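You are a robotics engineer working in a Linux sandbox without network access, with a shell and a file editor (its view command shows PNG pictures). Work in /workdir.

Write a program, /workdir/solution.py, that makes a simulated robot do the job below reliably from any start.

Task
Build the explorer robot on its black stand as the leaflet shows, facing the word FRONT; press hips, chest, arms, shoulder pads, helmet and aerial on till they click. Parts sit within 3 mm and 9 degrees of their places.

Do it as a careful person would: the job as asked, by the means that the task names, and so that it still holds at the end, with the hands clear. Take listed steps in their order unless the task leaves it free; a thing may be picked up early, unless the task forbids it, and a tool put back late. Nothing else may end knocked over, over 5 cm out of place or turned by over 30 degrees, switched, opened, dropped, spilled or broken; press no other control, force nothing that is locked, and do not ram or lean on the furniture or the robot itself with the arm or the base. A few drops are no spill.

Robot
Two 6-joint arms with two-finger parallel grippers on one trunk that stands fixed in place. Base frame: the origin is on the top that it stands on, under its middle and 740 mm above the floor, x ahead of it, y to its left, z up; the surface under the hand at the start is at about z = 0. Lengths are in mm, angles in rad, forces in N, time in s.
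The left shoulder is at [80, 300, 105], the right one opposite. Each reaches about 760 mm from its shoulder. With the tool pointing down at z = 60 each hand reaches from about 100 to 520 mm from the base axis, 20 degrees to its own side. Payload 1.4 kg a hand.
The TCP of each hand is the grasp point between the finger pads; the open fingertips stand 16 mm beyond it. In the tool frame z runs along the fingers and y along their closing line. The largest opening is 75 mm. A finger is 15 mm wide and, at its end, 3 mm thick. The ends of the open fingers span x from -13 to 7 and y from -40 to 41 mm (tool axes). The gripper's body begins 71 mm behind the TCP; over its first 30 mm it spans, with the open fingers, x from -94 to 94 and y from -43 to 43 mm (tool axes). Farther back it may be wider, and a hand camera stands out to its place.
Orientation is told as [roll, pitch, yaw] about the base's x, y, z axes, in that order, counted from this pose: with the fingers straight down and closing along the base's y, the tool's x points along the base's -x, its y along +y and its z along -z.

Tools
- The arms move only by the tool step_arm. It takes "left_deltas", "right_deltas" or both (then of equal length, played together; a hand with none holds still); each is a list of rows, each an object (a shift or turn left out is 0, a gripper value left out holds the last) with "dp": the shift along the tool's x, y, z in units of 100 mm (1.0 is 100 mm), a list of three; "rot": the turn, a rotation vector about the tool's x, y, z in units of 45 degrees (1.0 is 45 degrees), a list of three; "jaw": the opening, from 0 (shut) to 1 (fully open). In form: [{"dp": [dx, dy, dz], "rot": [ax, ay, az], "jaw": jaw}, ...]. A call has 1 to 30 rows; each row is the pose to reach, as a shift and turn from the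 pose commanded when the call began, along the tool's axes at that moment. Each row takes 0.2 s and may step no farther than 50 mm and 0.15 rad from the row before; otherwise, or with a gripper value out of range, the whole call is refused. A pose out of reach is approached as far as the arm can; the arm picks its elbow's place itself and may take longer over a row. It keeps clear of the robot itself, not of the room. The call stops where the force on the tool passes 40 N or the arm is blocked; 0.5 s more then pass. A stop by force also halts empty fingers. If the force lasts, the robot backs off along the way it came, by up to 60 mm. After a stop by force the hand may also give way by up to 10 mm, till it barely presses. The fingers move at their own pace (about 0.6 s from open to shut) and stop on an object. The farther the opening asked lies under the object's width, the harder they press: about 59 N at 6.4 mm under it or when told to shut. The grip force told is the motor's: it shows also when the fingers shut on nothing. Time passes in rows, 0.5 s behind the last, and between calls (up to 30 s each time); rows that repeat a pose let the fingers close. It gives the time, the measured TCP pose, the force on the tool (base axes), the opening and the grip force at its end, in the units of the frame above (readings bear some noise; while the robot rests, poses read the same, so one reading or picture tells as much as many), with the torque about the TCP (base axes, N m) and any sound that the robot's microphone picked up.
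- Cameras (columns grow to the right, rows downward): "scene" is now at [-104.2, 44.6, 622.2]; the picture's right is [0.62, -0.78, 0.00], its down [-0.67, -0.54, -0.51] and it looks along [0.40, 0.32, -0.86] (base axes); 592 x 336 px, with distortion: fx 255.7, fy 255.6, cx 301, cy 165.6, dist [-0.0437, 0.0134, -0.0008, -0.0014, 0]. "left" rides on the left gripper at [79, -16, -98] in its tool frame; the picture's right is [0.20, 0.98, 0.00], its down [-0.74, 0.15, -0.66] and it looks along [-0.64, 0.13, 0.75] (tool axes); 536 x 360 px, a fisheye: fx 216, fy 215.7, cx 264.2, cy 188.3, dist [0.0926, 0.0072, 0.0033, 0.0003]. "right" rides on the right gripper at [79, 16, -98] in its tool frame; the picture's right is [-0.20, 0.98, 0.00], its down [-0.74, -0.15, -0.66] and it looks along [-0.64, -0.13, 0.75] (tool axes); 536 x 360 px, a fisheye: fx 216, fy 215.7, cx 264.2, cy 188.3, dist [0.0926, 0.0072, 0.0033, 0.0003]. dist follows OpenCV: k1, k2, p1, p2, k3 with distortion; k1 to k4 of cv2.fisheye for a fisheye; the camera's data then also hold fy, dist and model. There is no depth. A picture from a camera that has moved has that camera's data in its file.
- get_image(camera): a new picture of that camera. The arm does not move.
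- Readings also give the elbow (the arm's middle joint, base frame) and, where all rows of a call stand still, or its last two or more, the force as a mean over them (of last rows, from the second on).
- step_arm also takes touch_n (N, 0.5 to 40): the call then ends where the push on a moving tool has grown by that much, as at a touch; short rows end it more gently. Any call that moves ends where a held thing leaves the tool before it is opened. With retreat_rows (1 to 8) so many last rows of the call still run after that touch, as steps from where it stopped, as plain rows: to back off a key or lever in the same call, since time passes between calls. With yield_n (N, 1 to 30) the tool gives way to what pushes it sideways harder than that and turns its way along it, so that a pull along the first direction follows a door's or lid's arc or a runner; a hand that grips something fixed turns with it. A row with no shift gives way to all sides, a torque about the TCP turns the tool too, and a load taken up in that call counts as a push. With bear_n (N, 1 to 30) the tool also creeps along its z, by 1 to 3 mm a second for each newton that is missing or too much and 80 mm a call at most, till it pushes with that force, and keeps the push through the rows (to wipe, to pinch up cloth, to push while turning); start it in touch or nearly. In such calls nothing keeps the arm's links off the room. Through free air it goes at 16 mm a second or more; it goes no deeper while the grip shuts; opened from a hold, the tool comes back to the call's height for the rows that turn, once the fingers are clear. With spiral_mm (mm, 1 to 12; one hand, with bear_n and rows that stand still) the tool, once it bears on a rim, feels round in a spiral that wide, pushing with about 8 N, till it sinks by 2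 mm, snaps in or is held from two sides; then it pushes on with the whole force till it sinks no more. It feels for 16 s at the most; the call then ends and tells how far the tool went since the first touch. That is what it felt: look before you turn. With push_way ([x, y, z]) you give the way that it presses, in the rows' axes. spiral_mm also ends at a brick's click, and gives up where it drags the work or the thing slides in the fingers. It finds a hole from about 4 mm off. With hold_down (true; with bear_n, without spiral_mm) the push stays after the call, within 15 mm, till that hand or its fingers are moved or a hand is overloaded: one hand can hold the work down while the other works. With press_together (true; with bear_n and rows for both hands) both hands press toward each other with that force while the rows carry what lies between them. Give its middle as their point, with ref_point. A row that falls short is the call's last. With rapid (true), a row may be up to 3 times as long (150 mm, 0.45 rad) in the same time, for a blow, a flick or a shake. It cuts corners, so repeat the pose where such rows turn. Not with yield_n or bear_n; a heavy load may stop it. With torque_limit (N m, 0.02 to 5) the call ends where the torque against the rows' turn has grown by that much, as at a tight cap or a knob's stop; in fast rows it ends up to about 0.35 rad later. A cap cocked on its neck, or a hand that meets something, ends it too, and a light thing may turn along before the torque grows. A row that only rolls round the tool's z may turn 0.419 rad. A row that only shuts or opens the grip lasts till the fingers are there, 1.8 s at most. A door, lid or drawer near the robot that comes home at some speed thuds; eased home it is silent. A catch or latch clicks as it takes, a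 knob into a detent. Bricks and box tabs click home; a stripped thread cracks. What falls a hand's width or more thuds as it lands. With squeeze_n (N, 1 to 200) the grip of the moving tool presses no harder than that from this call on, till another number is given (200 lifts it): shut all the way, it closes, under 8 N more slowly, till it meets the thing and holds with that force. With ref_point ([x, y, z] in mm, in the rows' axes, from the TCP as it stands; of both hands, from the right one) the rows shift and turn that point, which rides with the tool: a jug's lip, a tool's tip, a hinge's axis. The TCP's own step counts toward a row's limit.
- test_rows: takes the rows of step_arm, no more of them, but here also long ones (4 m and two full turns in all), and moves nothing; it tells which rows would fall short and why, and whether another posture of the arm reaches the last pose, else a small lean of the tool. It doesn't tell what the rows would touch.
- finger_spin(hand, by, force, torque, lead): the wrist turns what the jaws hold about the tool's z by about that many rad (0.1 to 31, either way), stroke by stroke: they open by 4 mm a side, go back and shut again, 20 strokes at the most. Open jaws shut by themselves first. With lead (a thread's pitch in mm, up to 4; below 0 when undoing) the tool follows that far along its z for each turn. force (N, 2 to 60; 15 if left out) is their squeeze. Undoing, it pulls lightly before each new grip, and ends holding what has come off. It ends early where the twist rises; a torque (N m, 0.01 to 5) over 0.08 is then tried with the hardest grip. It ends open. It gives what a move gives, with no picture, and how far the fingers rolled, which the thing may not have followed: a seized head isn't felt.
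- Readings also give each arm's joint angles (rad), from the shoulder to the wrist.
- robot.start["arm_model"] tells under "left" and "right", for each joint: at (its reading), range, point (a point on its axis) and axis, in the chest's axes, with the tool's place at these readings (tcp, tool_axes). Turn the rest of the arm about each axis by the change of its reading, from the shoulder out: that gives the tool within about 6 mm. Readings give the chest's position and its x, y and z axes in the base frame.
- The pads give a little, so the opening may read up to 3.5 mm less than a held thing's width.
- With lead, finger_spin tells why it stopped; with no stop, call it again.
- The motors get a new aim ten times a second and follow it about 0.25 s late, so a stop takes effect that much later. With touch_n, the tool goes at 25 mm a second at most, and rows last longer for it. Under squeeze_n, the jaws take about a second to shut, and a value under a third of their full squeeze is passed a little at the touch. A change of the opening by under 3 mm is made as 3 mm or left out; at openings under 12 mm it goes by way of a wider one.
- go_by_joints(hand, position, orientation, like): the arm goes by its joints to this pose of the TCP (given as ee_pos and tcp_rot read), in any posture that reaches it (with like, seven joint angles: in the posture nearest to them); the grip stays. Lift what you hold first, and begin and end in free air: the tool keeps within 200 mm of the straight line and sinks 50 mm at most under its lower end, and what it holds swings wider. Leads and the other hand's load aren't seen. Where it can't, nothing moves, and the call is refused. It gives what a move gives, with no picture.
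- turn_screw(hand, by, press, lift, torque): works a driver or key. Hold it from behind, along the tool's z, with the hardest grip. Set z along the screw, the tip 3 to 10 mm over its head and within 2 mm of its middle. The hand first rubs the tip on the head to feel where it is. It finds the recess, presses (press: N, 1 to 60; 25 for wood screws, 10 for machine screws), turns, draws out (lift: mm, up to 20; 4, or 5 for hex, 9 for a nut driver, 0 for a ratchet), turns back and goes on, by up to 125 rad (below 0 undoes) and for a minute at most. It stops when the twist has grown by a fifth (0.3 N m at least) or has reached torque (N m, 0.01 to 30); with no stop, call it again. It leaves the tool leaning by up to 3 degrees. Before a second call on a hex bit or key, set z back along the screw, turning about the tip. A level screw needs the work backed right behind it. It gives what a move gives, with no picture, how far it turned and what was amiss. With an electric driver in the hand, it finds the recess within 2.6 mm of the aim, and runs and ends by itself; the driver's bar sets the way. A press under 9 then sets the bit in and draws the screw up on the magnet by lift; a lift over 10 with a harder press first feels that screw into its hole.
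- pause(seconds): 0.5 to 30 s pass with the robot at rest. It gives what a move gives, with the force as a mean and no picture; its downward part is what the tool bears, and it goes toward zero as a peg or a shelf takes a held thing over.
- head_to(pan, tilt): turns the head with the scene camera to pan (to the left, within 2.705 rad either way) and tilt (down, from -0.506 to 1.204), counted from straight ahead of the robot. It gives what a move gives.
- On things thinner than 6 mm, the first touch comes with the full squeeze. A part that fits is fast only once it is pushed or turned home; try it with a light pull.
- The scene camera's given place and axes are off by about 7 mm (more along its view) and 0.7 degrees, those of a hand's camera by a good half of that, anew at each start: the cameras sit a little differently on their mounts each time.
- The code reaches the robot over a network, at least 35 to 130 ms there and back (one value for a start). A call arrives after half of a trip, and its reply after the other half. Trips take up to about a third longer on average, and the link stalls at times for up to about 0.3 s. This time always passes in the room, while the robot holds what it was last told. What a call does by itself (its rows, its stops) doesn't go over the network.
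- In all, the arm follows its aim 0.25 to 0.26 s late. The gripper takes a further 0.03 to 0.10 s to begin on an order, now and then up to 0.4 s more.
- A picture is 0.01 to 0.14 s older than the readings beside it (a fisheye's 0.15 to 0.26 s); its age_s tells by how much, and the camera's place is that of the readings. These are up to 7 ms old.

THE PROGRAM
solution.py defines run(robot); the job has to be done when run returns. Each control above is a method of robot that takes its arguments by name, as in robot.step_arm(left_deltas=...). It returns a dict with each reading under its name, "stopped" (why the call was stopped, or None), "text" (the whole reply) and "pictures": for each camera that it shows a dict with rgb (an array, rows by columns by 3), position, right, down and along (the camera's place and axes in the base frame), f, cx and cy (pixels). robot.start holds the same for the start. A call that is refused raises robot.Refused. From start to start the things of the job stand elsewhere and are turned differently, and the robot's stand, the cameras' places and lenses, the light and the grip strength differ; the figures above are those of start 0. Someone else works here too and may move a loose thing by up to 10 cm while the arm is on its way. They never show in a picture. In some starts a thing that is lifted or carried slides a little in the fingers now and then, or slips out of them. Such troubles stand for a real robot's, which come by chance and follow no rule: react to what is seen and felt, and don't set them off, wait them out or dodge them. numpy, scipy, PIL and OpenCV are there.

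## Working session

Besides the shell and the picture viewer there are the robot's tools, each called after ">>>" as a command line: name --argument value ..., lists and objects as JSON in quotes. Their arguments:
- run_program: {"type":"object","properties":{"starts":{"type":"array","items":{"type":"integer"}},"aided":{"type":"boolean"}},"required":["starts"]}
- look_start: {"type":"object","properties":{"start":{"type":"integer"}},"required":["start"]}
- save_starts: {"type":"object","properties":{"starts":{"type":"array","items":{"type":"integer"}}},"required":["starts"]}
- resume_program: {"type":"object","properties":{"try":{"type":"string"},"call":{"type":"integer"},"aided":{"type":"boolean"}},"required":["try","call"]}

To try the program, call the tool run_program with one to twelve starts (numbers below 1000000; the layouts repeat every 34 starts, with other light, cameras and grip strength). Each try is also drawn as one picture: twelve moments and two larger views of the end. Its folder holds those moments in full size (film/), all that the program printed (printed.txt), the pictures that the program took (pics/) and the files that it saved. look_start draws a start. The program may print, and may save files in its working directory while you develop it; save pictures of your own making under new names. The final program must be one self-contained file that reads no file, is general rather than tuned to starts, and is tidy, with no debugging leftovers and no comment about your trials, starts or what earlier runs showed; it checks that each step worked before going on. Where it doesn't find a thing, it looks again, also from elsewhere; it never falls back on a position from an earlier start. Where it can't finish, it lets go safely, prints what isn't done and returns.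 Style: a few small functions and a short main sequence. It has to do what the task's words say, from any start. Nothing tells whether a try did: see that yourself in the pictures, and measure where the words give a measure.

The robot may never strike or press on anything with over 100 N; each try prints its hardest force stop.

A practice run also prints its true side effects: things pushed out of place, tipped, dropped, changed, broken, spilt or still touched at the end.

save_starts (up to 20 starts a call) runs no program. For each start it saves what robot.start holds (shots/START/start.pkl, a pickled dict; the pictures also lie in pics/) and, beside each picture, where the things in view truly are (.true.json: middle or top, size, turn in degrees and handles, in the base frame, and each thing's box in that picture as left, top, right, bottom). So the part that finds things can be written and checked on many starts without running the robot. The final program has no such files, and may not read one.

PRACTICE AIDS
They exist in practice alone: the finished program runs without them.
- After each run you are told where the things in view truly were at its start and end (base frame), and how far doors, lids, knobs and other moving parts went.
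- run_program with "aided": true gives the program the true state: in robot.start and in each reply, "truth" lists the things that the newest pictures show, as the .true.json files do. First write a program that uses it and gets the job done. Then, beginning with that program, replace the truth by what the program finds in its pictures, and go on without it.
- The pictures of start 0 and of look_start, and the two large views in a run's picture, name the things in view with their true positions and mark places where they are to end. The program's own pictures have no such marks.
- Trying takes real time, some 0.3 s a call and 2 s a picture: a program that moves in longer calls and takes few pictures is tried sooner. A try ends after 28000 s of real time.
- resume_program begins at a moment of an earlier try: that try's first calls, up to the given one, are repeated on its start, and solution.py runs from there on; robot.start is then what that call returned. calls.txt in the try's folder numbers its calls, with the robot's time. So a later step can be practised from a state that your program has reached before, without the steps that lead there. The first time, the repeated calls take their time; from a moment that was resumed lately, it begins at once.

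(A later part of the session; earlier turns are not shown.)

```bash
cd /workdir && wc -l kin.py cam.py calib.py shapes.py fit.py parts.py scene.py arm.py plan.py bench.py planner.py job.py devrun.py && cat job.py
```

```text
   141 kin.py
   109 cam.py
    89 calib.py
   106 shapes.py
   113 fit.py
   128 parts.py
   201 scene.py
   219 arm.py
   111 plan.py
   152 bench.py
   201 planner.py
   442 job.py
    66 devrun.py
  2078 total
from planner import *

class Handler(Planner):
    """Picking parts up, putting them down, and bringing them within easy reach."""

    def measure(self, thing, span=6):
        """Fits a thing that stands about where it is thought to, or has tipped over there, in a new picture; tells if it is there."""
        pic, was = self.look(), thing.pose
        others = self.near(thing, [pic])
        views = [View(pic, others)]
        quality = settle_any_way(thing, views, others, span)
        if quality < .16 and self.on_table(thing):
            twin, better = match([thing.kind], thing.middle, views, others, 12, True)
            note("  other rest", quality, better, twin and twin.pose[2, :3])
            if better > max(1.6 * quality, .12):
                thing.pose, quality = twin.pose, better
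        note("  seen", thing.kind.name, quality, difference(thing.pose, was) * [1, 1, 1, 57, 57, 57])
        if thing.kind.round:
            thing.pose = thing.pose @ pose(rz(rotvec(inv(thing.pose) @ was)[2]))
        thing.pose = thing.pose if quality > .025 else was
        return quality > .025

    def approach(self, thing, planner):
        """Brings the open hand before a thing and measures it from there, till the plan holds for where it truly is."""
        for _ in range(3):
            plan, was = planner(), thing.pose
            if not plan:
                raise Trouble(f"there is no way to grip the {thing.kind.name}")
            note("  plan", plan.cost, "w", plan.width, "lean", np.degrees(np.arctan2(-plan.before[2, 0], -plan.before[2, 2])))
            self.doing = [was @ plan.first]
            self.travel(plan.before, plan.opening)
            if not self.measure(thing) or self.stale:
                raise Trouble(f"the {thing.kind.name} or a part near it is not where it was")
            if np.abs(difference(thing.pose, was) / [5, 5, 5, .15, .15, .15]).max() < 1:
                return plan
        raise Trouble(f"the {thing.kind.name} cannot be measured")

    def grip(self, thing, planner):
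        arm, plan = self.arm, self.approach(thing, planner)
        self.doing = [thing.pose @ plan.first, plan.goal @ plan.last]
        arm.slide(self.doing[0])
        arm.jaw(plan.width - 7)
        if not arm.holds() or abs(arm.width + 1 - plan.width) > 3.5:
            raise Trouble(f"the grip on the {thing.kind.name} is wrong")
        pic = self.look()
        was, y = thing.pose, unit(pic.tool[:3, 1] * [1, 1, 0])
        info, ahead = thing.freedom.copy(), np.cross(y, Z)
        info[:3, :3] += 8 * np.outer(ahead, ahead)
        thing.pose = pose(p=y * ((pic.tool - was @ plan.first)[:3, 3] @ y)) @ was
        thing.pose, share, _ = refine(thing.shape, thing.pose, [pic], info, self.near(thing, [pic]))
        self.held, self.in_hand = thing, inv(pic.tool) @ thing.pose @ plan.first @ inv(plan.last)
        note("  gripped", arm.width - plan.width, "share", share, "in hand", difference(self.in_hand, inv(plan.last)) * [1, 1, 1, 57, 57, 57])
        return plan

    def lift(self):
        self.arm.rise(45 if self.held.pose[2, 3] > 2 and self.held.upright else 25)

    def fit_held(self, pic, free=True):
        """Measures anew where the held part lies in the hand; while it hangs free, it may have slid down or swung between the fingers.

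        How far off it is cannot be seen well, so that stays as it was gripped."""
        shape, T = self.held.shape, pic.tool @ self.in_hand
        self.held.pose, others, hinge = T, self.near(self.held, [pic]), pic.tool[:3, 1]
        grip, ray = inv(self.in_hand)[:3, 3], unit(pic.tool[:3, 3] - pic.pose[:3, 3])
        firm = np.diag([1, 1, 1, 1e5, 1e5, 1e5])
        firm[:3, :3] += 200 * np.outer(ray, ray)
        loose = firm.copy()
        loose[3:, 3:] -= (1e5 - 50) * np.outer(hinge, hinge)
        U, share, count = refine(shape, T, [pic], firm, others, grip)
        if free:
            V = search(shape, T, [pic], np.array([np.r_[np.cross(ray, hinge), 0 * Z], np.r_[0 * Z, hinge]]), (10, .25), others, pic.tool[:3, 3], 12)
            V, better, edges = refine(shape, V, [pic], loose, others, grip)
            if better > 1.45 * share and edges > 50:
                note("  SLID", share, better, count, edges, difference(V, T) * [1, 1, 1, 57, 57, 57])
                U, share = V, better
        self.held.pose, self.in_hand = U, inv(pic.tool) @ U
        pic.blockers = pic.blockers + [(shape, U)]
        if share < .08 and count > 50 and free:
            raise Trouble(f"the {self.held.kind.name} has shifted in the hand")
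        note("  H", share, count)

    def let_go(self, T, opening):
        arm, thing = self.arm, self.held
        thing.pose, self.held = T, None
        arm.send([arm.aim] * 2, opening)
        self.draw_back(thing)

    def draw_back(self, *touched):
        arm = self.arm
        for need in (1.4, 0, -2):
            out = way_out(arm, arm.tool(), arm.width, self.obstacles(*touched * (need < 1)), need)
            if out is not None:
                return arm.slide(out)
        arm.follow(np.linspace(arm.q, way_clear(arm, self.obstacles()), 6)[1:])

    def put_down(self, goal, opening, rest):
        self.arm.slide(lifted(goal, -1.5) @ inv(self.in_hand), 4)
        self.let_go(rest, opening)

    def move(self, thing, goal, rest):
        plan = self.grip(thing, lambda: self.plan_move(thing, goal))
        self.lift()
        self.travel(lifted(goal, 18) @ inv(self.in_hand))
        self.fit_held(self.look())
        self.put_down(goal, plan.ending, rest)
        if not self.measure(thing):
            raise Trouble(f"the {thing.kind.name} does not stand where it was put")

    def set_aside(self):
        """Puts the held part down wherever that is easiest."""
        thing, G = self.held, inv(self.in_hand)
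        places = self.places(thing) or self.places(Thing(thing.kind, pose(rx(1))))
        places = np.reshape([T @ S for T in places for S in thing.kind.spins], (-1, 4, 4))
        costs = comfort(self.arm, places @ G)
        places = [places[k] for k in np.argsort(costs)[:60] if costs[k] < np.inf]
        for spot, lean in itertools.product(self.spots(thing), (30, 45, 15, 60)):
            T = pose(tool(self.bearing(np.array(spot))[0], lean), spot) @ self.in_hand
            places.append(lifted(T, -apply(T, thing.shape.points)[:, 2].min()))
        for place in places:
            access = self.access(thing, place, G, self.arm.width)
            if access and self.way(lifted(place, 18) @ G):
                self.travel(lifted(place, 18) @ G)
                return self.put_down(place, access[1], place)
        raise Trouble(f"there is no place for the {thing.kind.name}")

    def inspect(self, thing):
        """Finds a thing anew from near by; gives it as it now is."""
        kind, was = thing.kind, set(self.things) - {thing}
        self.take_stock(self.look_at(thing.middle), True, [thing])
        found = [t for t in self.all(kind) if t not in was]
        if not found:
            raise Trouble(f"the {kind.name} is not where it was")
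        return found[0]

    def drag(self, thing):
        """Draws a thing nearer by a pinch, and finds it again."""
        arm, thing = self.arm, self.inspect(thing)
        plan = self.pinch(thing, 25)
        if not plan:
            raise Trouble(f"the {thing.kind.name} is out of reach")
        first, last = self.doing = thing.pose @ plan.first, thing.pose @ plan.last
        self.travel(plan.before, plan.opening)
        self.look()
        if self.stale:
            raise Trouble(f"the {thing.kind.name} or a part near it is not where it was")
        arm.creep(first)
        arm.jaw(0, 5)
        note("  pinch", thing.kind.name, plan.cost, "tilt", first[2, 1], "tip z", apply(first, FINGERTIP)[2], plan.width, arm.width, "by", np.linalg.norm((last - first)[:3, 3]),
             "miss", apply(arm.tool(), FINGERTIP) - apply(first, FINGERTIP))
        if arm.width > 1.5:
            arm.slide(lifted(last, 5))
            arm.slide(last)
            thing.pose = last @ inv(plan.first)
        else:
            arm.shunned.append(first)
        arm.jaw(plan.opening)
        self.draw_back(thing)
        self.inspect(thing)

    def hidden(self, T, place):
        """The share of a place and its surroundings that the fingers or things hide from the camera of the tool at T."""
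        eye = (T @ LENS)[:3, 3]
        rays = place + np.vstack([0 * Z, 18 * np.eye(3), -18 * np.eye(3)]) - eye
        nearest = np.min([shape.cast(U, eye, unit(rays))[0] for shape, U in [(gripper(OPEN), T), *self.obstacles()[:-1]]], 0)
        return np.mean(nearest < np.linalg.norm(place - eye) - 35)

    def look_at(self, place):
        """Two pictures of a place, from the left and from the right."""
        arm, (azimuth, radius), pics = self.arm, self.bearing(place), []
        for side in (-1, 1):
            poses = [arm.cal.trunk() @ about_base(azimuth + side * shift, max(radius - back, 130), place[2] + up, lean)
                     for shift, back, up, lean in self.dice.uniform((4, 10, 20, 0), (14, 130, 140, 45), (300, 4))]
            poses = [T for T in poses if margin(arm.joints(T)) > .1 and unit(apply(inv(T @ LENS), place))[2] > .85]
            free = (T for T in sorted(poses, key=lambda T: self.hidden(T, place) + np.linalg.norm((T @ LENS)[:3, 3] - place) / 1000)
                    if clearance(arm, arm.joints(T), OPEN, self.obstacles(), far=26) > 25)
            for T in itertools.islice(free, 4):
                if self.way(T, OPEN):
                    self.travel(T, OPEN)
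                    pics.append(self.look())
                    break
        return pics

    def fetch(self, thing, limit=120, depth=0):
        """One move that helps to get a thing to a handy place: its own, or that of a part in the way. Tells if there was one."""
        plan = self.way_to(thing)
        blocker = None if plan or depth > 2 else self.blocker(thing)
        if blocker and self.fetch(blocker, depth=depth + 1):
            return True
        plan = plan or self.way_to(thing, 25)
        if plan and plan.goal is None:
            self.drag(thing)
        elif plan and (plan := self.plan_regrasp(thing, limit)):
            self.move(thing, plan.goal, plan.rest)
        return bool(plan)

    def look_ahead(self):
        """Once the legs are on, fetches the far parts before the growing figure stands in the arm's way."""
        step = len(self.built)
        for kind, *_ in STEPS[step + 1:] if step > 5 else ():
            for _ in range(8):
                far = [t for t in self.loose() if t.kind is kind and self.radius(t) > 470 and (
                    self.turn_of(t) > 9 and (step > 8 or self.way_to(t, 10)) or not self.imagined(step + 1, t, True).way_to(t, 10))]
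                if not (far and self.fetch(far[0])):
                    break

class Job(Handler):
    """Mounting the parts, step by step."""
    mended = given_up = 0  # pops that have been seen to, and clicks that would not come

    def level(self, seat):
        """Where the held part's mouth is, from its place on the figure."""
        return apply(inv(seat.at()) @ self.arm.tool() @ self.in_hand, seat.kind.mouth) - seat.kind.mouth

    def sight(self, seat, free=True):
        """Measures the held part and the part that takes it in one picture; where little of that shows, the whole figure."""
        pic, parts, place = self.look(), [seat.support], seat.support.pose
        self.fit_held(pic, free)
        tie = np.diag([10, 10, 30, 1e7, 1e7, 1e3])
        T, share, count = refine(seat.support.shape, place, [pic], tie, self.near(seat.support, [pic]))
        if share < .12 or count < 80:
            note("  WHOLE", share, count, difference(T, place)[[0, 1, 5]] * [1, 1, 57])
            parts = self.all(STAND) + self.built
            figure = Shape(*[(paint, apply(inv(place) @ t.pose, np.array(points))) for t in parts for paint, points in t.shape.solids])
            T, share, count = refine(figure, search(figure, place, [pic], LEVEL[:2], (5, 5)), [pic], tie)
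        if share < .08:
            raise Trouble("the figure is not where it was")
        for part in parts:
            part.pose = moved(part.pose, difference(T, place) @ LEVEL.T @ LEVEL, place[:3, 3])
        note("  S", share, count, difference(T, place)[[0, 1, 5]] * [1, 1, 57], "at", self.level(seat) - [0, 0, seat.entry],
             "rot", rotvec(inv(seat.at()) @ self.arm.tool() @ self.in_hand) * 57)

    def engage(self, seat, ahead, aside):
        """Sets the held part down just short of its place and slides it outward till it drops in. Tells if it did."""
        arm, kind, entry, out = self.arm, seat.kind, seat.entry, self.arm.outward()
        side, sunk = np.cross(Z, out), lambda: entry - self.level(seat)[2]
        start = lambda: pose(p=(ahead - 3) * out + aside * side) @ seat.at(entry) @ kind.lean
        arm.slide(lifted(start(), 6) @ inv(self.in_hand), 5)
        self.sight(seat)
        point = apply(self.in_hand, kind.mouth)
        landing = apply(start(), kind.mouth) - apply(arm.tool(), point)
        arm.steer(point, landing + np.vstack([np.linspace(3 * Z, -5 * Z, 5), np.linspace(0 * out, 7.5 * out, 13) - 6.5 * Z]))
        first = self.level(seat) - [0, 0, entry]
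        arm.steer(point, np.outer(np.sin(np.arange(1, 9) * np.pi / 3), 2 * side) - np.linspace(3 * Z, min(9, entry + 1 - sunk()) * Z, 8))
        note("  engaged", first, self.level(seat) - [0, 0, entry], np.array(arm.reply["left_wrist_force"]))
        if sunk() > 4:
            self.sight(seat, False)
        return sunk() > 4

    def thread(self, seat):
        """Carries the held part to its peg or hole and gets it started there."""
        self.lift()
        self.travel(seat.at(seat.entry + 20) @ seat.kind.lean @ inv(self.in_hand))
        self.sight(seat)
        for ahead, aside in (0, 0), (0, 0), (0, -1.3), (0, 1.3), (-3, 0), (3, 0), (0, -2.5), (0, 2.5):
            if self.engage(seat, ahead, aside):
                return
            self.arm.rise(seat.entry + 8 - self.level(seat)[2], 4)
        raise Trouble(f"the {seat.kind.name} does not find its place")

    def unclicked(self, steps):
        """How many joints of so many steps are not heard to be home."""
        return max(0, sum(step[-1] for step in STEPS[:steps]) - self.arm.snaps + self.arm.pops)

    def press(self, point, steps):
        """Presses down on a point of the tool, harder and harder, till the joints of so many steps have clicked or one pops.

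        A push on a shoulder aims between the legs, also while it eases, so as not to lever the hips off."""
        arm, stand, pops = self.arm, self.all(STAND)[0].pose, self.arm.pops
        aside = apply(inv(stand) @ arm.tool(), point)[0]
        base, way = arm.aim.copy(), .1 * arm.outward() - .4 * np.sign(aside) * (abs(aside) > 20) * stand[:3, 0] - Z
        for force in (12, 19, 24, 28, 32, 37, 42, 45):
            arm.push(base, point, force * way)
            if not self.unclicked(steps) or arm.pops > pops:
                break
        note("  press", force, np.array(arm.reply["left_wrist_force"]), arm.snaps, arm.pops)
        arm.push(base, point, .3 * force * way)
        arm.send([base] * 2)

    def poke(self, thing):
        """Presses an arm home with a fingertip on either side of its peg; a gripped one would lever the hips off."""
        arm, corner = self.arm, np.array([FINGER[0][2], 0, FINGER[0][0]])
        top = thing.pose @ pose(p=thing.shape.high * Z)
        poses = np.array([top @ pose(tool(heading, lean)) @ pose(p=-corner) for heading in (0, 180) for lean in range(12, 49, 4)])
        costs = comfort(arm, poses) + comfort(arm, lifted(poses, 25))
        costs += [np.inf if clearance(arm, arm.joints(lifted(T, 15)), 10, self.obstacles()) < 1 else 0 for T in poses]
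        if costs.min() == np.inf:
            raise Trouble(f"there is no way to press the {thing.kind.name}")
        T = poses[costs.argmin()]
        self.travel(lifted(T, 27), 10)
        self.look()
        arm.slide(lifted(T, 3.5), 5)
        arm.slide(T, 3)
        note("  poke", costs.min(), T[2, 2], apply(inv(top) @ arm.tool(), corner))
        self.press(corner, len(self.built))
        arm.slide(lifted(T, 27))

    def reseat(self, thing):
        """Lifts a part of the figure a little, so that a joint that has popped can catch again, and presses it down."""
        arm, place = self.arm, thing.pose
        try:
            plan = self.grip(thing, lambda: self.choose(thing, thing.pose, lambda G, width: np.hypot(*G[:2, 3]) < 13 and (0, 0), 50))
        finally:
            thing.pose = place
        T = arm.tool()
        for height in (6, 1):
            arm.slide(lifted(T, height), 2)
        self.press(apply(self.in_hand, thing.kind.mouth), len(self.built))
        self.let_go(place, plan.width + 8)

    def secure(self):
        """Sees to the clicks that are still due: after a pop it reseats the trunk, else it presses the last part again."""
        pressed = [thing for thing, step in zip(self.built, STEPS) if step[-1]]
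        for _ in range(5):
            if self.unclicked(len(self.built)) <= self.given_up:
                break
            pops = self.arm.pops
            if pops > self.mended:
                self.reseat([thing for thing in pressed if thing.kind in (HIPS, CHEST, HELMET)][-1])
                self.mended = pops
            elif pressed[-1].kind in (LEFT_ARM, RIGHT_ARM):
                self.poke(pressed[-1])
            else:
                self.reseat(pressed[-1])
        self.given_up, self.mended = self.unclicked(len(self.built)), self.arm.pops

    def mount(self, thing, seat):
        arm, started = self.arm, seat.height_of(thing) is not None
        plan = self.grip(thing, lambda: self.plan_mount(thing, seat))
        if not started:
            self.thread(seat)
        top = min(self.level(seat)[2], seat.entry - 7)
        for height in np.linspace(top, plan.ending, int(abs(top - plan.ending) / 40) + 2)[1:]:
            arm.slide(pose(p=-.8 * arm.outward()) @ seat.at(height) @ inv(self.in_hand), 6)
            note("  down", self.level(seat), np.array(arm.reply["left_wrist_force"]), "rot", rotvec(inv(seat.at()) @ self.arm.tool() @ self.in_hand) * 57)
        if seat.click and thing.kind not in (LEFT_ARM, RIGHT_ARM):
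            self.press(apply(self.in_hand, thing.kind.mouth), len(self.built) + 1)
        self.let_go(seat.at(), plan.width + 8)
        self.check(thing, seat)

    def check(self, thing, seat):
        """Looks whether a part sits in its place; if so, the step is done."""
        pic = self.look()
        others = self.near(thing, [pic])
        T = search(thing.shape, seat.at(), [pic], np.eye(6)[[2]], [12], others, steps=12)
        T, share, _ = refine(thing.shape, T, [pic], np.diag([3, 3, .1, 1e4, 1e4, 30]), others)
        off = difference(T, seat.at())
        note("  mounted", share, off * [1, 1, 1, 57, 57, 57])
        low = off[2] < 2.5 + 2 * (seat.click + self.unclicked(len(self.built)))
        thing.pose = seat.at(0 if low else off[2]) @ pose(rz(off[5] * (not thing.kind.round)))
        if share < .08 or not low:
            raise Trouble(f"the {thing.kind.name} is not home")
        self.built.append(thing)

    def build(self):
        """Mounts the next part, fetching it first if it cannot be mounted from where it is."""
        self.look_ahead()
        for limit in (12, 16, 16, 20, 30, 30, 30, 30):
            seat = self.seat()
            parts = [t for t in self.loose() if t.kind is seat.kind]
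            started = [t for t in parts if seat.height_of(t) is not None]
            options = [(self.plan_mount(t, seat, 30), t) for t in started or parts]
            if not options:
                raise Trouble(f"no {seat.kind.name} is to be seen")
            plan, thing = min(options, key=lambda o: o[0].cost if o[0] else 99 - o[1].upright)
            if plan and (started or plan.cost < limit or not self.fetch(thing, 2 * plan.cost)):
                return self.mount(thing, seat)
            if not plan and (started or not self.fetch(thing)):
                break
        raise Trouble(f"the {seat.kind.name} cannot be brought to its place")

    def free_hand(self):
        """Puts down what the hand holds, and takes the hand away from things."""
        arm, thing = self.arm, self.held
        if thing in self.built:
            return self.let_go(thing.pose, arm.width + 9)
        if thing and arm.holds():
            thing.pose = arm.tool() @ self.in_hand
            if self.seat().height_of(thing) is None:
                if clearance(arm, arm.q, arm.width, self.obstacles(), (thing.shape, self.in_hand), 16) < 15:
                    arm.rise(20)
                return self.set_aside()
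            return self.let_go(thing.pose, arm.width + 9)
        if thing:
            self.things.remove(thing)
            self.held = None
        if clearance(arm, arm.q, arm.width, self.obstacles(), far=16) < 15:
            arm.jaw(max(arm.opening, arm.width + 12))
            self.draw_back(*self.loose())

    def recover(self):
        """Frees the hand and looks at everything anew, the place of the next part too."""
        self.free_hand()
        if not self.all(STAND):
            self.survey([])
        if not self.all(STAND):
            raise Trouble("the stand is not to be seen")
        seat = self.seat()
        self.survey(self.look_at(apply(seat.at(seat.entry / 2), seat.kind.shape.middle)))
        for thing in self.all(seat.kind):
            if thing not in self.built and (seat.height_of(thing) or 9) < 2.5:
                thing.pose = seat.at()
                return self.built.append(thing)

    def complete(self, step):
        """Does one step of the leaflet, trying again after any trouble. Tells whether it is done."""
        self.arm.shunned = []
        for attempt in range(10):
            try:
                self.doing = []
                if attempt or self.stale or self.missing():
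                    self.recover()
                if len(self.built) == step:
                    self.build()
                self.secure()
                return True
            except Trouble as trouble:
                print(f"step {step + 1}: {trouble}")
                self.arm.shunned += self.doing
        return len(self.built) > step

    def leave(self):
        """Lets go, takes the hand well clear, and tells what is not done."""
        for place in SURVEY[[7, 0, 6]]:
            with suppress(Trouble):
                self.free_hand()
                self.travel(self.arm.cal.trunk() @ about_base(*place), OPEN)
                break
        undone = [step[0].name for step in STEPS[len(self.built):]]
        if undone:
            print("not mounted:", ", ".join(undone))
        elif self.unclicked(len(STEPS)):
            print("not done: a joint has not been heard to click home")
        else:
            print("the explorer robot is built")

def run(robot):
    job = Job(robot)
    job.first_survey()
    for step in range(len(STEPS)):
        if not job.complete(step):
            break
    job.leave()
```

```bash
cd /workdir && cat planner.py
```

```text
from bench import *

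Plan = namedtuple("Plan", "cost first last width opening before ending goal rest")

def cheapest_chain(costs, tilts):
    """Costs are by pose (the start, the end, then any places on the table) and grasp. Gives the cost of the best way
    from start to end, and its pairs of pose and grasp. If there are places, it leads over one to three of them.

    Places come in groups of tilts: a thing that is let go at any of them drops back into the first."""
    to_go, layers, ways = costs[1], [], []
    for _ in range(3 if len(costs) > 2 else 1):
        if len(costs) > 2:
            leaving = np.repeat(costs[2::tilts] + to_go, tilts, 0)
            arriving = costs[2:] + leaving.min(1)[:, None] + 10 + 4 * (np.arange(len(leaving)) % tilts > 0)[:, None]
            layers.insert(0, (arriving.argmin(0), leaving.argmin(1)))
            to_go = arriving.min(0)
        k = (costs[0] + to_go).argmin()
        total, way = costs[0, k] + to_go[k], [(0, k)]
        for place_of, grasp_from in layers:
            n = place_of[k]
            way += [(n + 2, k), (n - n % tilts + 2, grasp_from[n])]
            k = grasp_from[n]
        ways.append((total, way + [(1, k)]))
    return min(ways)

def pinch_quality(filling):
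    """For the points that fill a part, in the tool's frame: how unsure a pinch is, and the middle and width of what it catches.

    It is sure where the fingers touch the part well inside their edges, and right opposite each other."""
    (tip, back, front, *_), (x, y, z) = FINGER[0], filling.T
    depth = np.min([tip - z, front - x, (x - back + .95 * (tip - z)) / 1.38, z + 25], 0)
    if (depth > 0).sum() < 25:
        return np.inf, 0, 0
    low, high = y[depth > 0].min(), y[depth > 0].max()
    sides = [(depth > 0) & (np.abs(y - end) < 1.8) for end in (low, high)]
    shallow = sum(max(0, 8 - depth[side].max()) for side in sides)
    skew = np.linalg.norm((filling[sides[0]].mean(0) - filling[sides[1]].mean(0))[::2]) / (high - low + 5)
    return 1.3 * shallow + 8 * skew, (low + high) / 2, high - low

def farthest(arm, R, tip):
    """The tool with these axes and its fingertips a little beyond a point, or as near to it as the arm reaches."""
    poses = np.array([pose(R, tip - R @ FINGERTIP)] * 24)
    ahead = unit(R[:, 2] * [1, 1, 0])
    poses[:, :3, 3] += np.outer(range(12, -36, -2), ahead)
    reached = margin(ik(inv(arm.cal.trunk()) @ poses) - arm.cal.x[:6]) > .065
    return poses[np.argmax(reached) if reached.any() else -1]

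class Planner(Bench):
    """Chooses grasps, and places on the table where a part can be gripped anew."""

    def access(self, thing, at, G, width):
        """How the open hand gets at a thing that stands at a pose: cost, opening and the pose that it comes from."""
        others, T = self.obstacles(thing), at @ G
        q = self.arm.joints(T)
        for extra, need, cost in ((26, 5, 0), (16, 3, 1), (10, 1.5, 4)):
            opening = min(width + extra, OPEN)
            if margin(q) > .04 and clearance(self.arm, q, opening, others, floor=need + 1.5, far=need + .1) > need:
                before = way_out(self.arm, T, opening, others + [(thing.shape, at)], 1.4)
                if before is not None:
                    return cost, opening, before

    def release(self, thing, seat, G, width):
        """How far above its seat a part held thus has to be let go: cost and height."""
        others = self.obstacles(thing)
        free = lambda h: min(clearance(self.arm, self.arm.joints(seat.at(h) @ G), w, others, far=6) for w in (width, width + 8))
        poses = [seat.at() @ G, seat.at(seat.entry + 20) @ G, seat.at(seat.entry + 20) @ seat.kind.lean @ G]
        if comfort(self.arm, np.array(poses)).max() == np.inf or free(seat.entry) < 2:
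            return None
        for height in range(0, 1 if seat.click else min(53, int(seat.entry) - 6), 4):
            gap = free(height)
            if gap > (4 if height > 8 else 1.5) and way_out(self.arm, seat.at(height) @ G, width + 8, others, 1.4) is not None:
                return height / 15 + (6 - gap), height

    def choose(self, thing, end, finish, limit, places=(), tilts=1):
        """The first move of the best way that brings a thing to the pose end, where finish(G, width) has to agree to the grasp."""
        holds, spins, poses = grasps(thing.kind), thing.kind.spins, [thing.pose, end, *places]
        plain = np.array([g.G for g in holds])
        costs = np.array([[comfort(self.arm, T @ S @ plain) for S in spins] for T in poses], np.float32)
        costs += [g.drawback / 2 for g in holds]
        costs[1] *= 2 if places else 1
        least, found = costs.min(1), {}
        while len(found) < 4000:
            total, way = cheapest_chain(least, tilts)
            way = [(n, costs[n, :, k].argmin(), k) for n, k in way]
            unchecked = [link for link in way[-1:] + way if link not in found]
            if total > limit:
                return None
            if not unchecked:
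                (_, i, k), (n, j, _) = way[:2]
                return Plan(total, spins[i] @ plain[k], spins[j] @ plain[k], holds[k].width, *found[way[0]][1:], found[way[1]][1],
                            poses[n], poses[way[2][0] if places else n])
            n, i, k = link = unchecked[0]
            G, width = spins[i] @ plain[k], holds[k].width
            found[link] = holds[k].fits and (finish(G, width) if n == 1 else self.access(thing, poses[n], G, width))
            costs[link if holds[k].fits else (..., k)] += found[link][0] - (1 if places else .2) if found[link] else np.inf
            least[:, k] = costs[:, :, k].min(1)

    def plan_mount(self, thing, seat, limit=50):
        return self.choose(thing, seat.at(seat.entry), lambda G, width: self.release(thing, seat, G, width), limit)

    def plan_move(self, thing, goal):
        return self.choose(thing, goal, lambda G, width: self.access(thing, goal, G, width), 50)

    def plan_regrasp(self, thing, limit=120):
        """The move to a place on the table from which the thing will be easier to mount."""
        later, places = self.imagined(self.turn_of(thing), thing), self.places(thing)
        seat = later.seat()
        task = thing, seat.at(seat.entry), lambda G, width: later.release(thing, seat, G, width), limit
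        plan = places and self.choose(*task, places)
        if plan or thing.upright or not places:
            return plan
        across = [unit(np.cross(Z, T[:3, 3] - BASE)) for T in places]
        return self.choose(*task, [U for T, axis in zip(places, across) for U in (T, thing.kind.tilted(T, axis), thing.kind.tilted(T, -axis))], 3)

    def spots(self, thing):
        """A few free places in front of the arm, the roomiest and handiest first."""
        trunk, found, spots = self.arm.cal.trunk(), [], []
        for radius, azimuth in itertools.product(range(170, 460, 35), range(-45, 44, 8)):
            p = apply(trunk, about_base(azimuth, radius, 0, 0)[:3, 3]) * [1, 1, 0]
            column = p + [[0, 0, z] for z in (5, 30, 60, 120, 160)]
            room = min(shape.gap(T, column).min() for shape, T in self.obstacles(thing)) - thing.shape.radius
            if room > 8:
                found.append((min(room, 60) / 15 - abs(radius - 270) / 60 - abs(azimuth) / 20, tuple(p)))
        for _, spot in sorted(found, reverse=True):
            if all(np.linalg.norm(np.subtract(spot, other)) > 60 for other in spots):
                spots.append(spot)
        return spots[:4]

    def places(self, thing):
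        """Poses in which the thing could be set down; one that stands is kept standing."""
        kind, spots = thing.kind, self.spots(thing)
        rests = [T for T, lean in kind.rests if (lean > .15 if T[2, 2] > .99 else lean > .11 and not thing.upright)][:8]
        return [pose(rz(yaw), spot) @ pose(p=-apply(T, kind.shape.middle) * [1, 1, 0]) @ T for spot in spots for T in rests
                for yaw in np.radians(np.arange(0, 360 / (kind.turns if T[2, 2] > .99 else 1), 20))]

    def imagined(self, steps, thing, alone=False):
        """The bench as it will be when so many steps are done; if alone, without loose parts but this thing."""
        twin = copy.copy(self)
        twin.things, twin.built = list(self.things), list(self.built)
        while len(twin.built) < steps:
            part = Thing(twin.seat().kind, twin.seat().at())
            used = [t for t in twin.loose() if t.kind is part.kind and t is not thing][:1]
            twin.things = [t for t in twin.things if t not in used] + [part]
            twin.built.append(part)
        twin.things = [t for t in twin.things if not alone or t is thing or t not in twin.loose()]
        return twin

    def turn_of(self, thing):
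        return next(k for k in range(len(self.built), len(STEPS)) if STEPS[k][0] is thing.kind)

    def bearing(self, point):
        """Azimuth (degrees) and distance of a point from the arm's base."""
        x, y, _ = apply(inv(self.arm.cal.trunk()), point) - BASE
        return np.degrees(np.arctan2(y, x)), np.hypot(x, y)

    def radius(self, thing):
        return self.bearing(thing.middle)[1]

    def way_to(self, thing, limit=14):
        """A grasp that lifts the thing, or else a pinch that draws it nearer."""
        return self.choose(thing, thing.pose, lambda G, width: (0, 0), limit) or (self.radius(thing) > 450 and self.pinch(thing, limit))

    def pinches(self, thing):
        """Tool poses, up to the very end of the arm's reach, that catch some of a thing between the fingertips; the surest first."""
        arm, filling, found = self.arm, apply(thing.pose, thing.kind.inside[:3000]), []
        for slant, twist in itertools.product(range(-32, 33, 8), range(-50, 41, 10)):
            heading = self.bearing(thing.middle)[0] + slant
            turns = np.array([tool(heading, lean) @ rz(np.radians(twist)) for lean in range(74, 39, -2)])
            lowest = (turns[:, 2] @ (WRIST.points - FINGERTIP).T).min(1)
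            for height, spare in itertools.product(range(5, min(int(filling[:, 2].max()) + 6, 44), 3), (3, 10)):
                tip = thing.middle * [1, 1, 0] + height * Z
                for _ in range(3):
                    T = farthest(arm, turns[np.argmax(lowest + tip[2] > spare)], tip)
                    cost, middle, width = pinch_quality(apply(inv(T), filling))
                    tip = apply(T, FINGERTIP + middle * Y)
                    if abs(middle) < 2:
                        low = tip[2] - (width / 2 + 12) * abs(T[2, 1])
                        cost += width / 4 * abs(T[2, 1]) + abs(slant) / 20 + (10 - spare) / 5 + max(0, 9 - low) + arm.dislike(T[None])[0]
                        found += [(cost, T, width)] * int(cost < 30 and low > 5)
                        break
        return sorted(found, key=lambda option: option[0])

    def pinch(self, thing, limit):
        """The best free pinch; the plan's last pose is where the tool draws the thing to."""
        arm = self.arm
        free = lambda q, opening, others, need: margin(q) > .05 and clearance(arm, q, opening, others, far=need + .1, floor=need - 2) > need
        for cost, T, width in self.pinches(thing):
            if cost < limit and width < OPEN - 20 and free(arm.joints(T), width + 20, self.obstacles(), 2):
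                way = between(T, pose(p=-140 * unit(T[:3, 2] * [1, 1, 0])) @ T, 14.1)
                way = list(itertools.takewhile(lambda U: free(arm.joints(lifted(U, 2)), width + 20, self.obstacles(thing), 4), way))
                before = way_out(arm, T, width + 20, self.obstacles(), 2)
                if before is not None and len(way) > 4:
                    return Plan(cost, inv(thing.pose) @ T, inv(thing.pose) @ way[-2], width, width + 20, before, None, None, None)

    def blocker(self, thing):
        """The nearest loose part that keeps the hand from a thing."""
        plan = self.imagined(len(self.built), thing, True).way_to(thing, 25)
        poses = [thing.pose @ plan.first, thing.pose @ plan.last, plan.before] if plan else []
        blockers = [t for t in self.loose() if t is not thing
                    and any(clearance(self.arm, self.arm.joints(T), plan.opening, [(t.shape, t.pose)], floor=20) < 6 for T in poses)]
        return min(blockers, key=self.radius, default=None)
```

```bash
cd /workdir && cat arm.py plan.py
```

```text
from scene import *

STIFFNESS = np.array([90, 90, 90, 10, 10, 10]) * 1e3
OPEN = 75.0

class Trouble(Exception):
    """A step went wrong in a way that calls for a fresh look."""

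def friction(q):
    """How far each joint trails its command; it grows with the weight that the joint bears."""
    return np.array([.0035, .001, .002, .009, .009, .01]) + np.abs(weight_lever(q)) * [0, 4.6e-5, 4.4e-5, 7e-5, 7e-5, 0]

def between(A, B, step=8.0):
    """Poses on the straight way from A (left out) to B."""
    d = difference(B, A)
    n = int(max(np.linalg.norm(d[:3]) / step, np.linalg.norm(d[3:]) * 150 / step)) + 1
    return [shifted(A, d * k / n) for k in range(1, n + 1)]

def raised(q, height):
    """Joint angles with the tool brought up to a height, leaning as it must."""
    goal = np.r_[fk(q)[:2, 3], height]
    for _ in range(12 if height > fk(q)[2, 3] else 0):
        J, e = jac(q), goal - fk(q)[:3, 3]
        free = np.diag(np.clip(np.minimum(q - LIMITS[:, 0], LIMITS[:, 1] - q) * 4 - .3, .01, 1))
        A = np.vstack([J[:3], J[3:] * 40]) @ free
        d = free @ np.linalg.solve(A.T @ A + 300 * np.eye(6), A.T @ np.r_[e * 40 / max(40, np.linalg.norm(e)), 0, 0, 0])
        q = np.clip(q + d, LIMITS[:, 0] + .05, LIMITS[:, 1] - .05)
    return q

class Arm:
    """The left arm: moves in joint space with its friction allowed for, and knows from the mat where it truly is."""

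    def __init__(self, robot):
        self.robot, self.mat, self.fix = robot, None, np.eye(4)
        self.snaps, self.pops, self.shunned = 0, 0, []
        self.read(robot.start)
        self.cal = Calibration(inv(read_pose(robot.start)) @ Picture(robot.start["pictures"]["left"]).told)
        self.opening, self.side, self.sag = OPEN, np.zeros(6), np.array([0, 0, .005, -.002, 0, 0])
        self.take_over()

    def listen(self, reply):
        """Counts the clicks of joints that go home, and the pops of those that come apart."""
        heard = reply.get("heard") or ""
        self.snaps, self.pops = self.snaps + heard.count("snap"), self.pops + heard.count("pop")
        return reply

    def read(self, reply):
        self.reply, self.q, self.width = self.listen(reply), ik(read_pose(reply)), reply["left_width"]
        if np.isnan(self.q).any():
            self.q = np.delete(reply["left_joint angles"], 2)

    def take_over(self):
        """Makes the present pose the commanded one, so that later rows count from a known pose."""
        self.aim = self.q.copy()
        T = fk(self.aim)
        with suppress(self.robot.Refused):
            self.read(self.robot.go_by_joints(hand="left", position=T[:3, 3].tolist(),
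                                              orientation=Rot.from_matrix(T[:3, :3] @ DOWN).as_euler("xyz").tolist()))

    def send(self, aims, opening=None, **how):
        """Commands joint angles, one row each."""
        rows = [self.aim]
        for aim in aims:
            aim, last = np.clip(aim, LIMITS[:, 0] + .003, LIMITS[:, 1] - .003), rows[-1]
            for n in range(1, 99):
                poses = [fk(last + (aim - last) * k / n) for k in range(n + 1)]
                steps = np.array([difference(a, b) for a, b in zip(poses, poses[1:])])
                gentle = min(aim[2], last[2]) > .65 or abs(aim[2] - last[2]) < .035 * n
                if gentle and np.linalg.norm(steps[:, :3], axis=1).max() < 48 and np.linalg.norm(steps[:, 3:], axis=1).max() < .145:
                    break
            rows += [last + (aim - last) * k / n for k in range(1, n + 1)]
        self.opening = self.opening if opening is None else float(np.clip(opening, 0, OPEN))
        for first in range(1, len(rows), 30):
            part = rows[first:first + 30]
            deltas = [inv(fk(self.aim)) @ fk(q) for q in part]
            self.read(self.robot.step_arm(left_deltas=[
                {"dp": (D[:3, 3] / 100).tolist(), "rot": (rotvec(D) * 4 / np.pi).tolist(), "jaw": self.opening / OPEN} for D in deltas], **how))
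            self.aim = part[-1]
            why = self.reply["stopped"] or ("reach" in self.reply["text"] and "a pose was out of reach")
            if why:
                self.take_over()
                raise Trouble(why)

    def follow(self, path, opening=None, rest=2, driven=1):
        """Runs through joint angles, the command of each driven joint ahead of it by the friction."""
        aims, last = [], self.q
        for q in path:
            self.side = np.clip(self.side + (q - last) / .002, -1, 1)
            aims.append(q + self.side * friction(q) * driven - self.sag); last = q
        self.send(aims + aims[-1:] * rest, opening)

    def tool(self, q=None):
        return self.fix @ self.cal.tool(self.q if q is None else q, self.side * .01)

    def joints(self, T):
        return self.cal.joints(inv(self.fix) @ T, self.side * .01)

    def slide(self, T, step=8.0, **how):
        """Moves the tool straight to T."""
        path = [self.joints(U) for U in between(self.tool(), T, step)]
        if min(margin(q) for q in path) <= 0:
            raise Trouble("a straight move is out of reach")
        self.follow(path, **how)

    def creep(self, T):
        """Moves the tool straight to T; then the base and the shoulder make up for what the fingertips are off."""
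        self.slide(T, 6)
        for _ in range(3):
            J = self.cal.trunk()[:3, :3] @ jac(self.q, FINGERTIP)[:3] * [1, 1, 0, 0, 0, 0]
            short = np.linalg.pinv(J) @ (apply(T, FINGERTIP) - apply(self.tool(), FINGERTIP))
            way = np.sign(short) * (np.abs(short) > .003)
            if not way.any():
                return
            slip = np.maximum(0, .6 * friction(self.q) - way * (self.aim - self.slack()))
            self.send([self.aim + way * (np.minimum(np.abs(short), .015) + slip)] * 3)

    def strays(self):
        """Whether the arm, in free air, stands farther from its command than friction explains."""
        return self.q[2] > .55 and (np.abs(self.slack() - self.aim) - friction(self.q)).max() > .03

    def rise(self, height, step=8.0):
        """Lifts the tool straight up; where the arm cannot do so, it leans as it must."""
        T = lifted(self.tool(), height)
        if margin(self.joints(T)) > .02:
            return self.slide(T, step)
        self.follow([raised(self.q, fk(self.q)[2, 3] + height * k / 4) for k in range(1, 5)])

    def slack(self):
        """The command under which every joint stays where it is, in the middle of its friction."""
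        return self.q - self.sag

    def steer(self, point, shifts):
        """Carries a point of the tool through small shifts, by the shoulder and two wrist joints alone."""
        driven = np.array([0, 1, 0, 1, 1, 0])
        J = self.cal.trunk()[:3, :3] @ jac(self.q, point)[:3] * driven
        self.follow(self.q + np.array(shifts) @ np.linalg.pinv(J).T, driven=driven)

    def outward(self):
        """The level direction from the arm's base to its hand."""
        return unit((self.tool()[:3, 3] - apply(self.cal.trunk(), BASE)) * [1, 1, 0])

    def push(self, base, point, force):
        """Commands the arm beyond base by as much as it takes to bear on a point with this force."""
        self.send([base + jac(self.q, point)[:3].T @ (force @ self.cal.trunk()[:3, :3]) / STIFFNESS] * 2)

    def jaw(self, opening, squeeze=200):
        self.send([self.slack()] * (2 if squeeze > 50 else 10), opening, squeeze_n=squeeze)

    def dislike(self, poses):
        """A cost for tool poses like those that have just gone wrong."""
        return sum((4 * np.exp(-(((poses - T) * [6, 6, 6, .03]) ** 2).sum((1, 2)) / 4) for T in self.shunned), np.zeros(len(poses)))

    def holds(self):
        return self.reply["left_gripper_force"] > 15 and self.width > self.opening + 1.5

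    def snap(self):
        """A picture with the arm's state."""
        pic = Picture(self.listen(self.robot.get_image(camera="left"))["pictures"]["left"])
        pic.q, pic.push, pic.width, pic.grid = self.q, self.side * .01, self.width, None
        return pic

    def expect(self, pic):
        return self.cal.camera(pic.q, self.cal.terms(pic.q, pic.push))[0]

    def set_pose(self, pic, C):
        pic.pose, pic.tool = C, C @ inv(self.cal.mount())
        pic.blockers = [(gripper(round(pic.width) + 1), pic.tool)]
        tint(pic, self.mat_colour)

    def calibrate(self, pics):
        """Learns the arm's errors from a round of pictures, the surest first. Gives those whose pose the grid told."""
        seed = max(pics, key=lambda pic: len(ridges(pic)[0]))
        self.mat = find_mat(seed, self.expect(seed))
        self.mat_colour = np.median(np.vstack([pic.rgb[matmask(pic) > 0] for pic in pics]), 0)
        left, done = list(pics), []
        while left:
            for pic in left:
                pic.grid = pic.grid or grid_pose(pic, self.expect(pic), self.mat)
            options = [(unwrap(self.cal, pic, self.mat), pic) for pic in left if pic.grid and (done or pic is seed)]
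            options = [(lead, C, pic) for (C, misfit, lead), pic in options if misfit < 100]
            if not options:
                break
            _, C, pic = max(options, key=lambda o: o[0])
            pic.pose = C
            self.cal.learn(pic.q, pic.push, C, pic.grid[1])
            left.remove(pic); done.append(pic)
        self.fit_fingers(pics)
        for pic in done:
            self.set_pose(pic, pic.pose)
        return done

    def look(self):
        """A picture whose pose is taken from the mat's grid where that shows, which also improves the calibration."""
        pic = self.snap()
        C = self.expect(pic)
        pic.grid = grid_pose(pic, C, self.mat)
        if pic.grid:
            U, misfit, lead = unwrap(self.cal, pic, self.mat)
            pic.info = misfit, lead
            if misfit < 150 and lead > 15:
                cov = pic.grid[1]
                C = shifted(U, cov @ np.linalg.solve(cov + 4 * NOISE, difference(C, U)))
                self.cal.learn(pic.q, pic.push, U, cov)
        self.set_pose(pic, C)
        self.fix = pic.tool @ inv(self.cal.tool(pic.q, pic.push))
        return pic

    def fit_fingers(self, pics):
        """Finds where the camera truly sits on the hand from the fingers in its pictures."""
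        views = []
        for pic in pics:
            view = copy.copy(pic); view.pose, view.blockers, view.tints = self.cal.mount0, (), None
            view.own = Shape(*finger_solids(max(pic.width, .1), 4)); views.append(view)
        T = np.eye(4)
        for span in (12, 4):
            T = search(views[0].own, T, views, np.eye(6)[:3], [span] * 3)
        T, share, _ = refine(views[0].own, T, views, np.diag([.01] * 3 + [3e5] * 3))
        self.cal.pin_mount(inv(T) @ self.cal.mount0)
        return share
from arm import *


def distance(a, A, b, B, far):
    """The gap between two shapes, told up to far."""
    if np.linalg.norm(apply(A, a.middle) - apply(B, b.middle)) > a.radius + b.radius + far:
        return far
    for one, T, two, U in ((a, A, b, B), (b, B, a, A)):
        dots = apply(inv(U) @ T, one.dots)
        dots = dots[((dots > two.low - far) & (dots < two.high + far)).all(1)]
        if len(dots):
            far = min(far, two.gap(np.eye(4), dots).min())
    return far

def clearance(arm, q, width, obstacles, held=None, far=8.0, floor=0.0):
    """How near the arm at these joint angles, and what it holds (shape, pose in the tool), come to the table and the obstacles."""
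    T = arm.tool(q)
    balls, radii = links(q)
    balls = apply(arm.cal.trunk(), balls)
    bodies = [(gripper(round(width)), T), (WRIST, T)] + ([(held[0], T @ held[1])] if held else [])
    gap = min(far, *[apply(U, shape.points)[:, 2].min() + floor for shape, U in bodies])
    for other, V in obstacles:
        if other is not BODY and (np.linalg.norm(balls - apply(V, other.middle), axis=1) - radii).min() < other.radius + far:
            gap = min(gap, (other.gap(V, balls) - radii).min())
        for shape, U in bodies:
            gap = min(gap, distance(shape, U, other, V, max(gap, 0)))
        if gap < 0:
            break
    return gap

def route(arm, goal, width, obstacles, held=None):
    """Corners of a free way in joint space from where the arm is to goal, or None."""
    ends = [(arm.tool(q), clearance(arm, q, width, obstacles, held, 20)) for q in (arm.q, goal)]

    def free(a, b):
        n = int(np.abs(b - a) @ SWEEP / 25) + 1
        for k in np.random.default_rng(0).permutation(n) + .5:
            q = a + (b - a) * k / n
            need = min([room] + [gap - 3 + caution * np.linalg.norm(difference(arm.tool(q), T) * [1, 1, 1, 100, 100, 100]) for T, gap in ends])
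            if clearance(arm, q, width, obstacles, held, need + .1) < need:
                return False
        return True

    rng = np.random.default_rng(1)
    about = lambda q, spread: np.clip(q + rng.normal(0, spread, 6), LIMITS[:, 0] + .06, LIMITS[:, 1] - .06)
    for (room, caution), attempt in itertools.product(((20, .15), (11, .05)), range(100)):
        height = (0, 90, 130, 180, 240, 300, 360)[attempt] if attempt < 7 else rng.uniform(100, 380)
        way = [arm.q, raised(arm.q, height), raised(goal, height), goal]
        if attempt >= 7 and attempt % 3 == 0:
            way[1:3] = way[1:2] * rng.integers(2) + [about((way[1] + way[2]) / 2, .25)] + way[2:3] * rng.integers(2)
        elif attempt >= 7 and attempt % 3 == 1:
            way[2:3] = raised(beside := about(goal, .08), height), beside
        elif attempt >= 7:
            way[1:2] = (beside := about(arm.q, .08)), raised(beside, height)
        if all(free(a, b) for a, b in zip(way, way[1:])):
            for k in range(len(way) - 2, 0, -1):
                if free(way[k - 1], way[k + 1]):
                    del way[k]
            return way[1:]

class Grasp:
    """The tool's pose in a part's frame."""

    def __init__(self, kind, G, width, drawback):
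        self.kind, self.G, self.width, self.drawback = kind, G, width, drawback

    @cached_property
    def fits(self):
        """Whether the hand keeps clear of the rest of the part."""
        near = lambda shape: distance(shape, self.G, self.kind.shape, np.eye(4), 5)
        return near(gripper(round(self.width + 1))) > -.2 and near(gripper(round(self.width + 10))) > 2.5 and near(WRIST) > 4

@lru_cache(None)
def grasps(kind):
    found = []
    for point, axis, width, drawback in kind.grips:
        for y in (axis, -axis)[:1 if kind.round else 2]:
            for lean in np.radians(range(0, 360, 4)):
                z = turn(y * lean) @ (X if y[2] else -Z)
                for depth, cost in ((3, 0), (8, 1), (11.5, 5)):
                    G = pose(np.array([np.cross(y, z), y, z]).T, point - z * depth)
                    rise = max(0, 2.5 - apply(G, gripper(20).points[:16])[:, 2].min())
                    rise *= rise < 12 and z[2] < -.2
                    found.append(Grasp(kind, lifted(G, rise), width, drawback + cost + rise / 5))
    return found

def comfort(arm, poses):
    """How awkward each of these tool poses is for the arm and its camera."""
    q, up = ik(inv(arm.cal.trunk()) @ poses) - arm.cal.x[:6], poses[:, 2]
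    lowest = (up[:, :3] @ np.vstack([gripper(20).points[:16], WRIST.points[:8]]).T).min(1) + up[:, 3]
    lean, room = np.degrees(np.arctan2(-up[:, 0], -up[:, 2])), margin(q)
    cost = ((lean - 30) / 20) ** 2 + 6 * np.abs(up[:, 1]) + 3 * np.maximum(0, 1 - room / .3)
    cost += np.maximum(0, 55 - up @ LENS[:, 3]) / 10 + (q[:, 5] / 1.6) ** 2 + 2 * np.maximum(0, 2.5 - lowest)
    possible = (room > .06) & (lowest > 0) & (up[:, 2] < -.2) & (np.abs(up[:, 1]) < .5) & (up[:, 0] < .8)
    return np.where(possible, cost + arm.dislike(poses), np.inf)

def way_out(arm, T, width, obstacles, need, length=40):
    """A pose to which the open hand can draw back straight from T, or None."""
    back = -T[:3, 2]
    for way in (back, unit(back + [0, 0, 1]), np.array([0, 0, 1.]), unit(back * [1, 1, .2])):
        end = pose(p=way * length) @ T
        path = [arm.joints(U) for U in between(T, end, 14)]
        if all(margin(q) > .04 and clearance(arm, q, width, obstacles, far=need + .1, floor=2) > need for q in path):
            return end

def way_clear(arm, obstacles):
    """Joint angles a short way off, in the direction in which the hand gets clear of things best."""
    J = jac(arm.q) * np.array([1, 1, 1, 60, 60, 60])[:, None]
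    ways = unit(np.random.default_rng(0).normal(size=(120, 6)) * [1, 1, 1, .3, .3, .3]) * 35
    ends = np.clip(arm.q + ways @ J @ np.linalg.inv(J.T @ J + 100 * np.eye(6)), LIMITS[:, 0] + .04, LIMITS[:, 1] - .04)
    return max(ends, key=lambda end: sum(clearance(arm, q, arm.width, obstacles, far=15) for q in np.linspace(arm.q, end, 5)[1:]))
```

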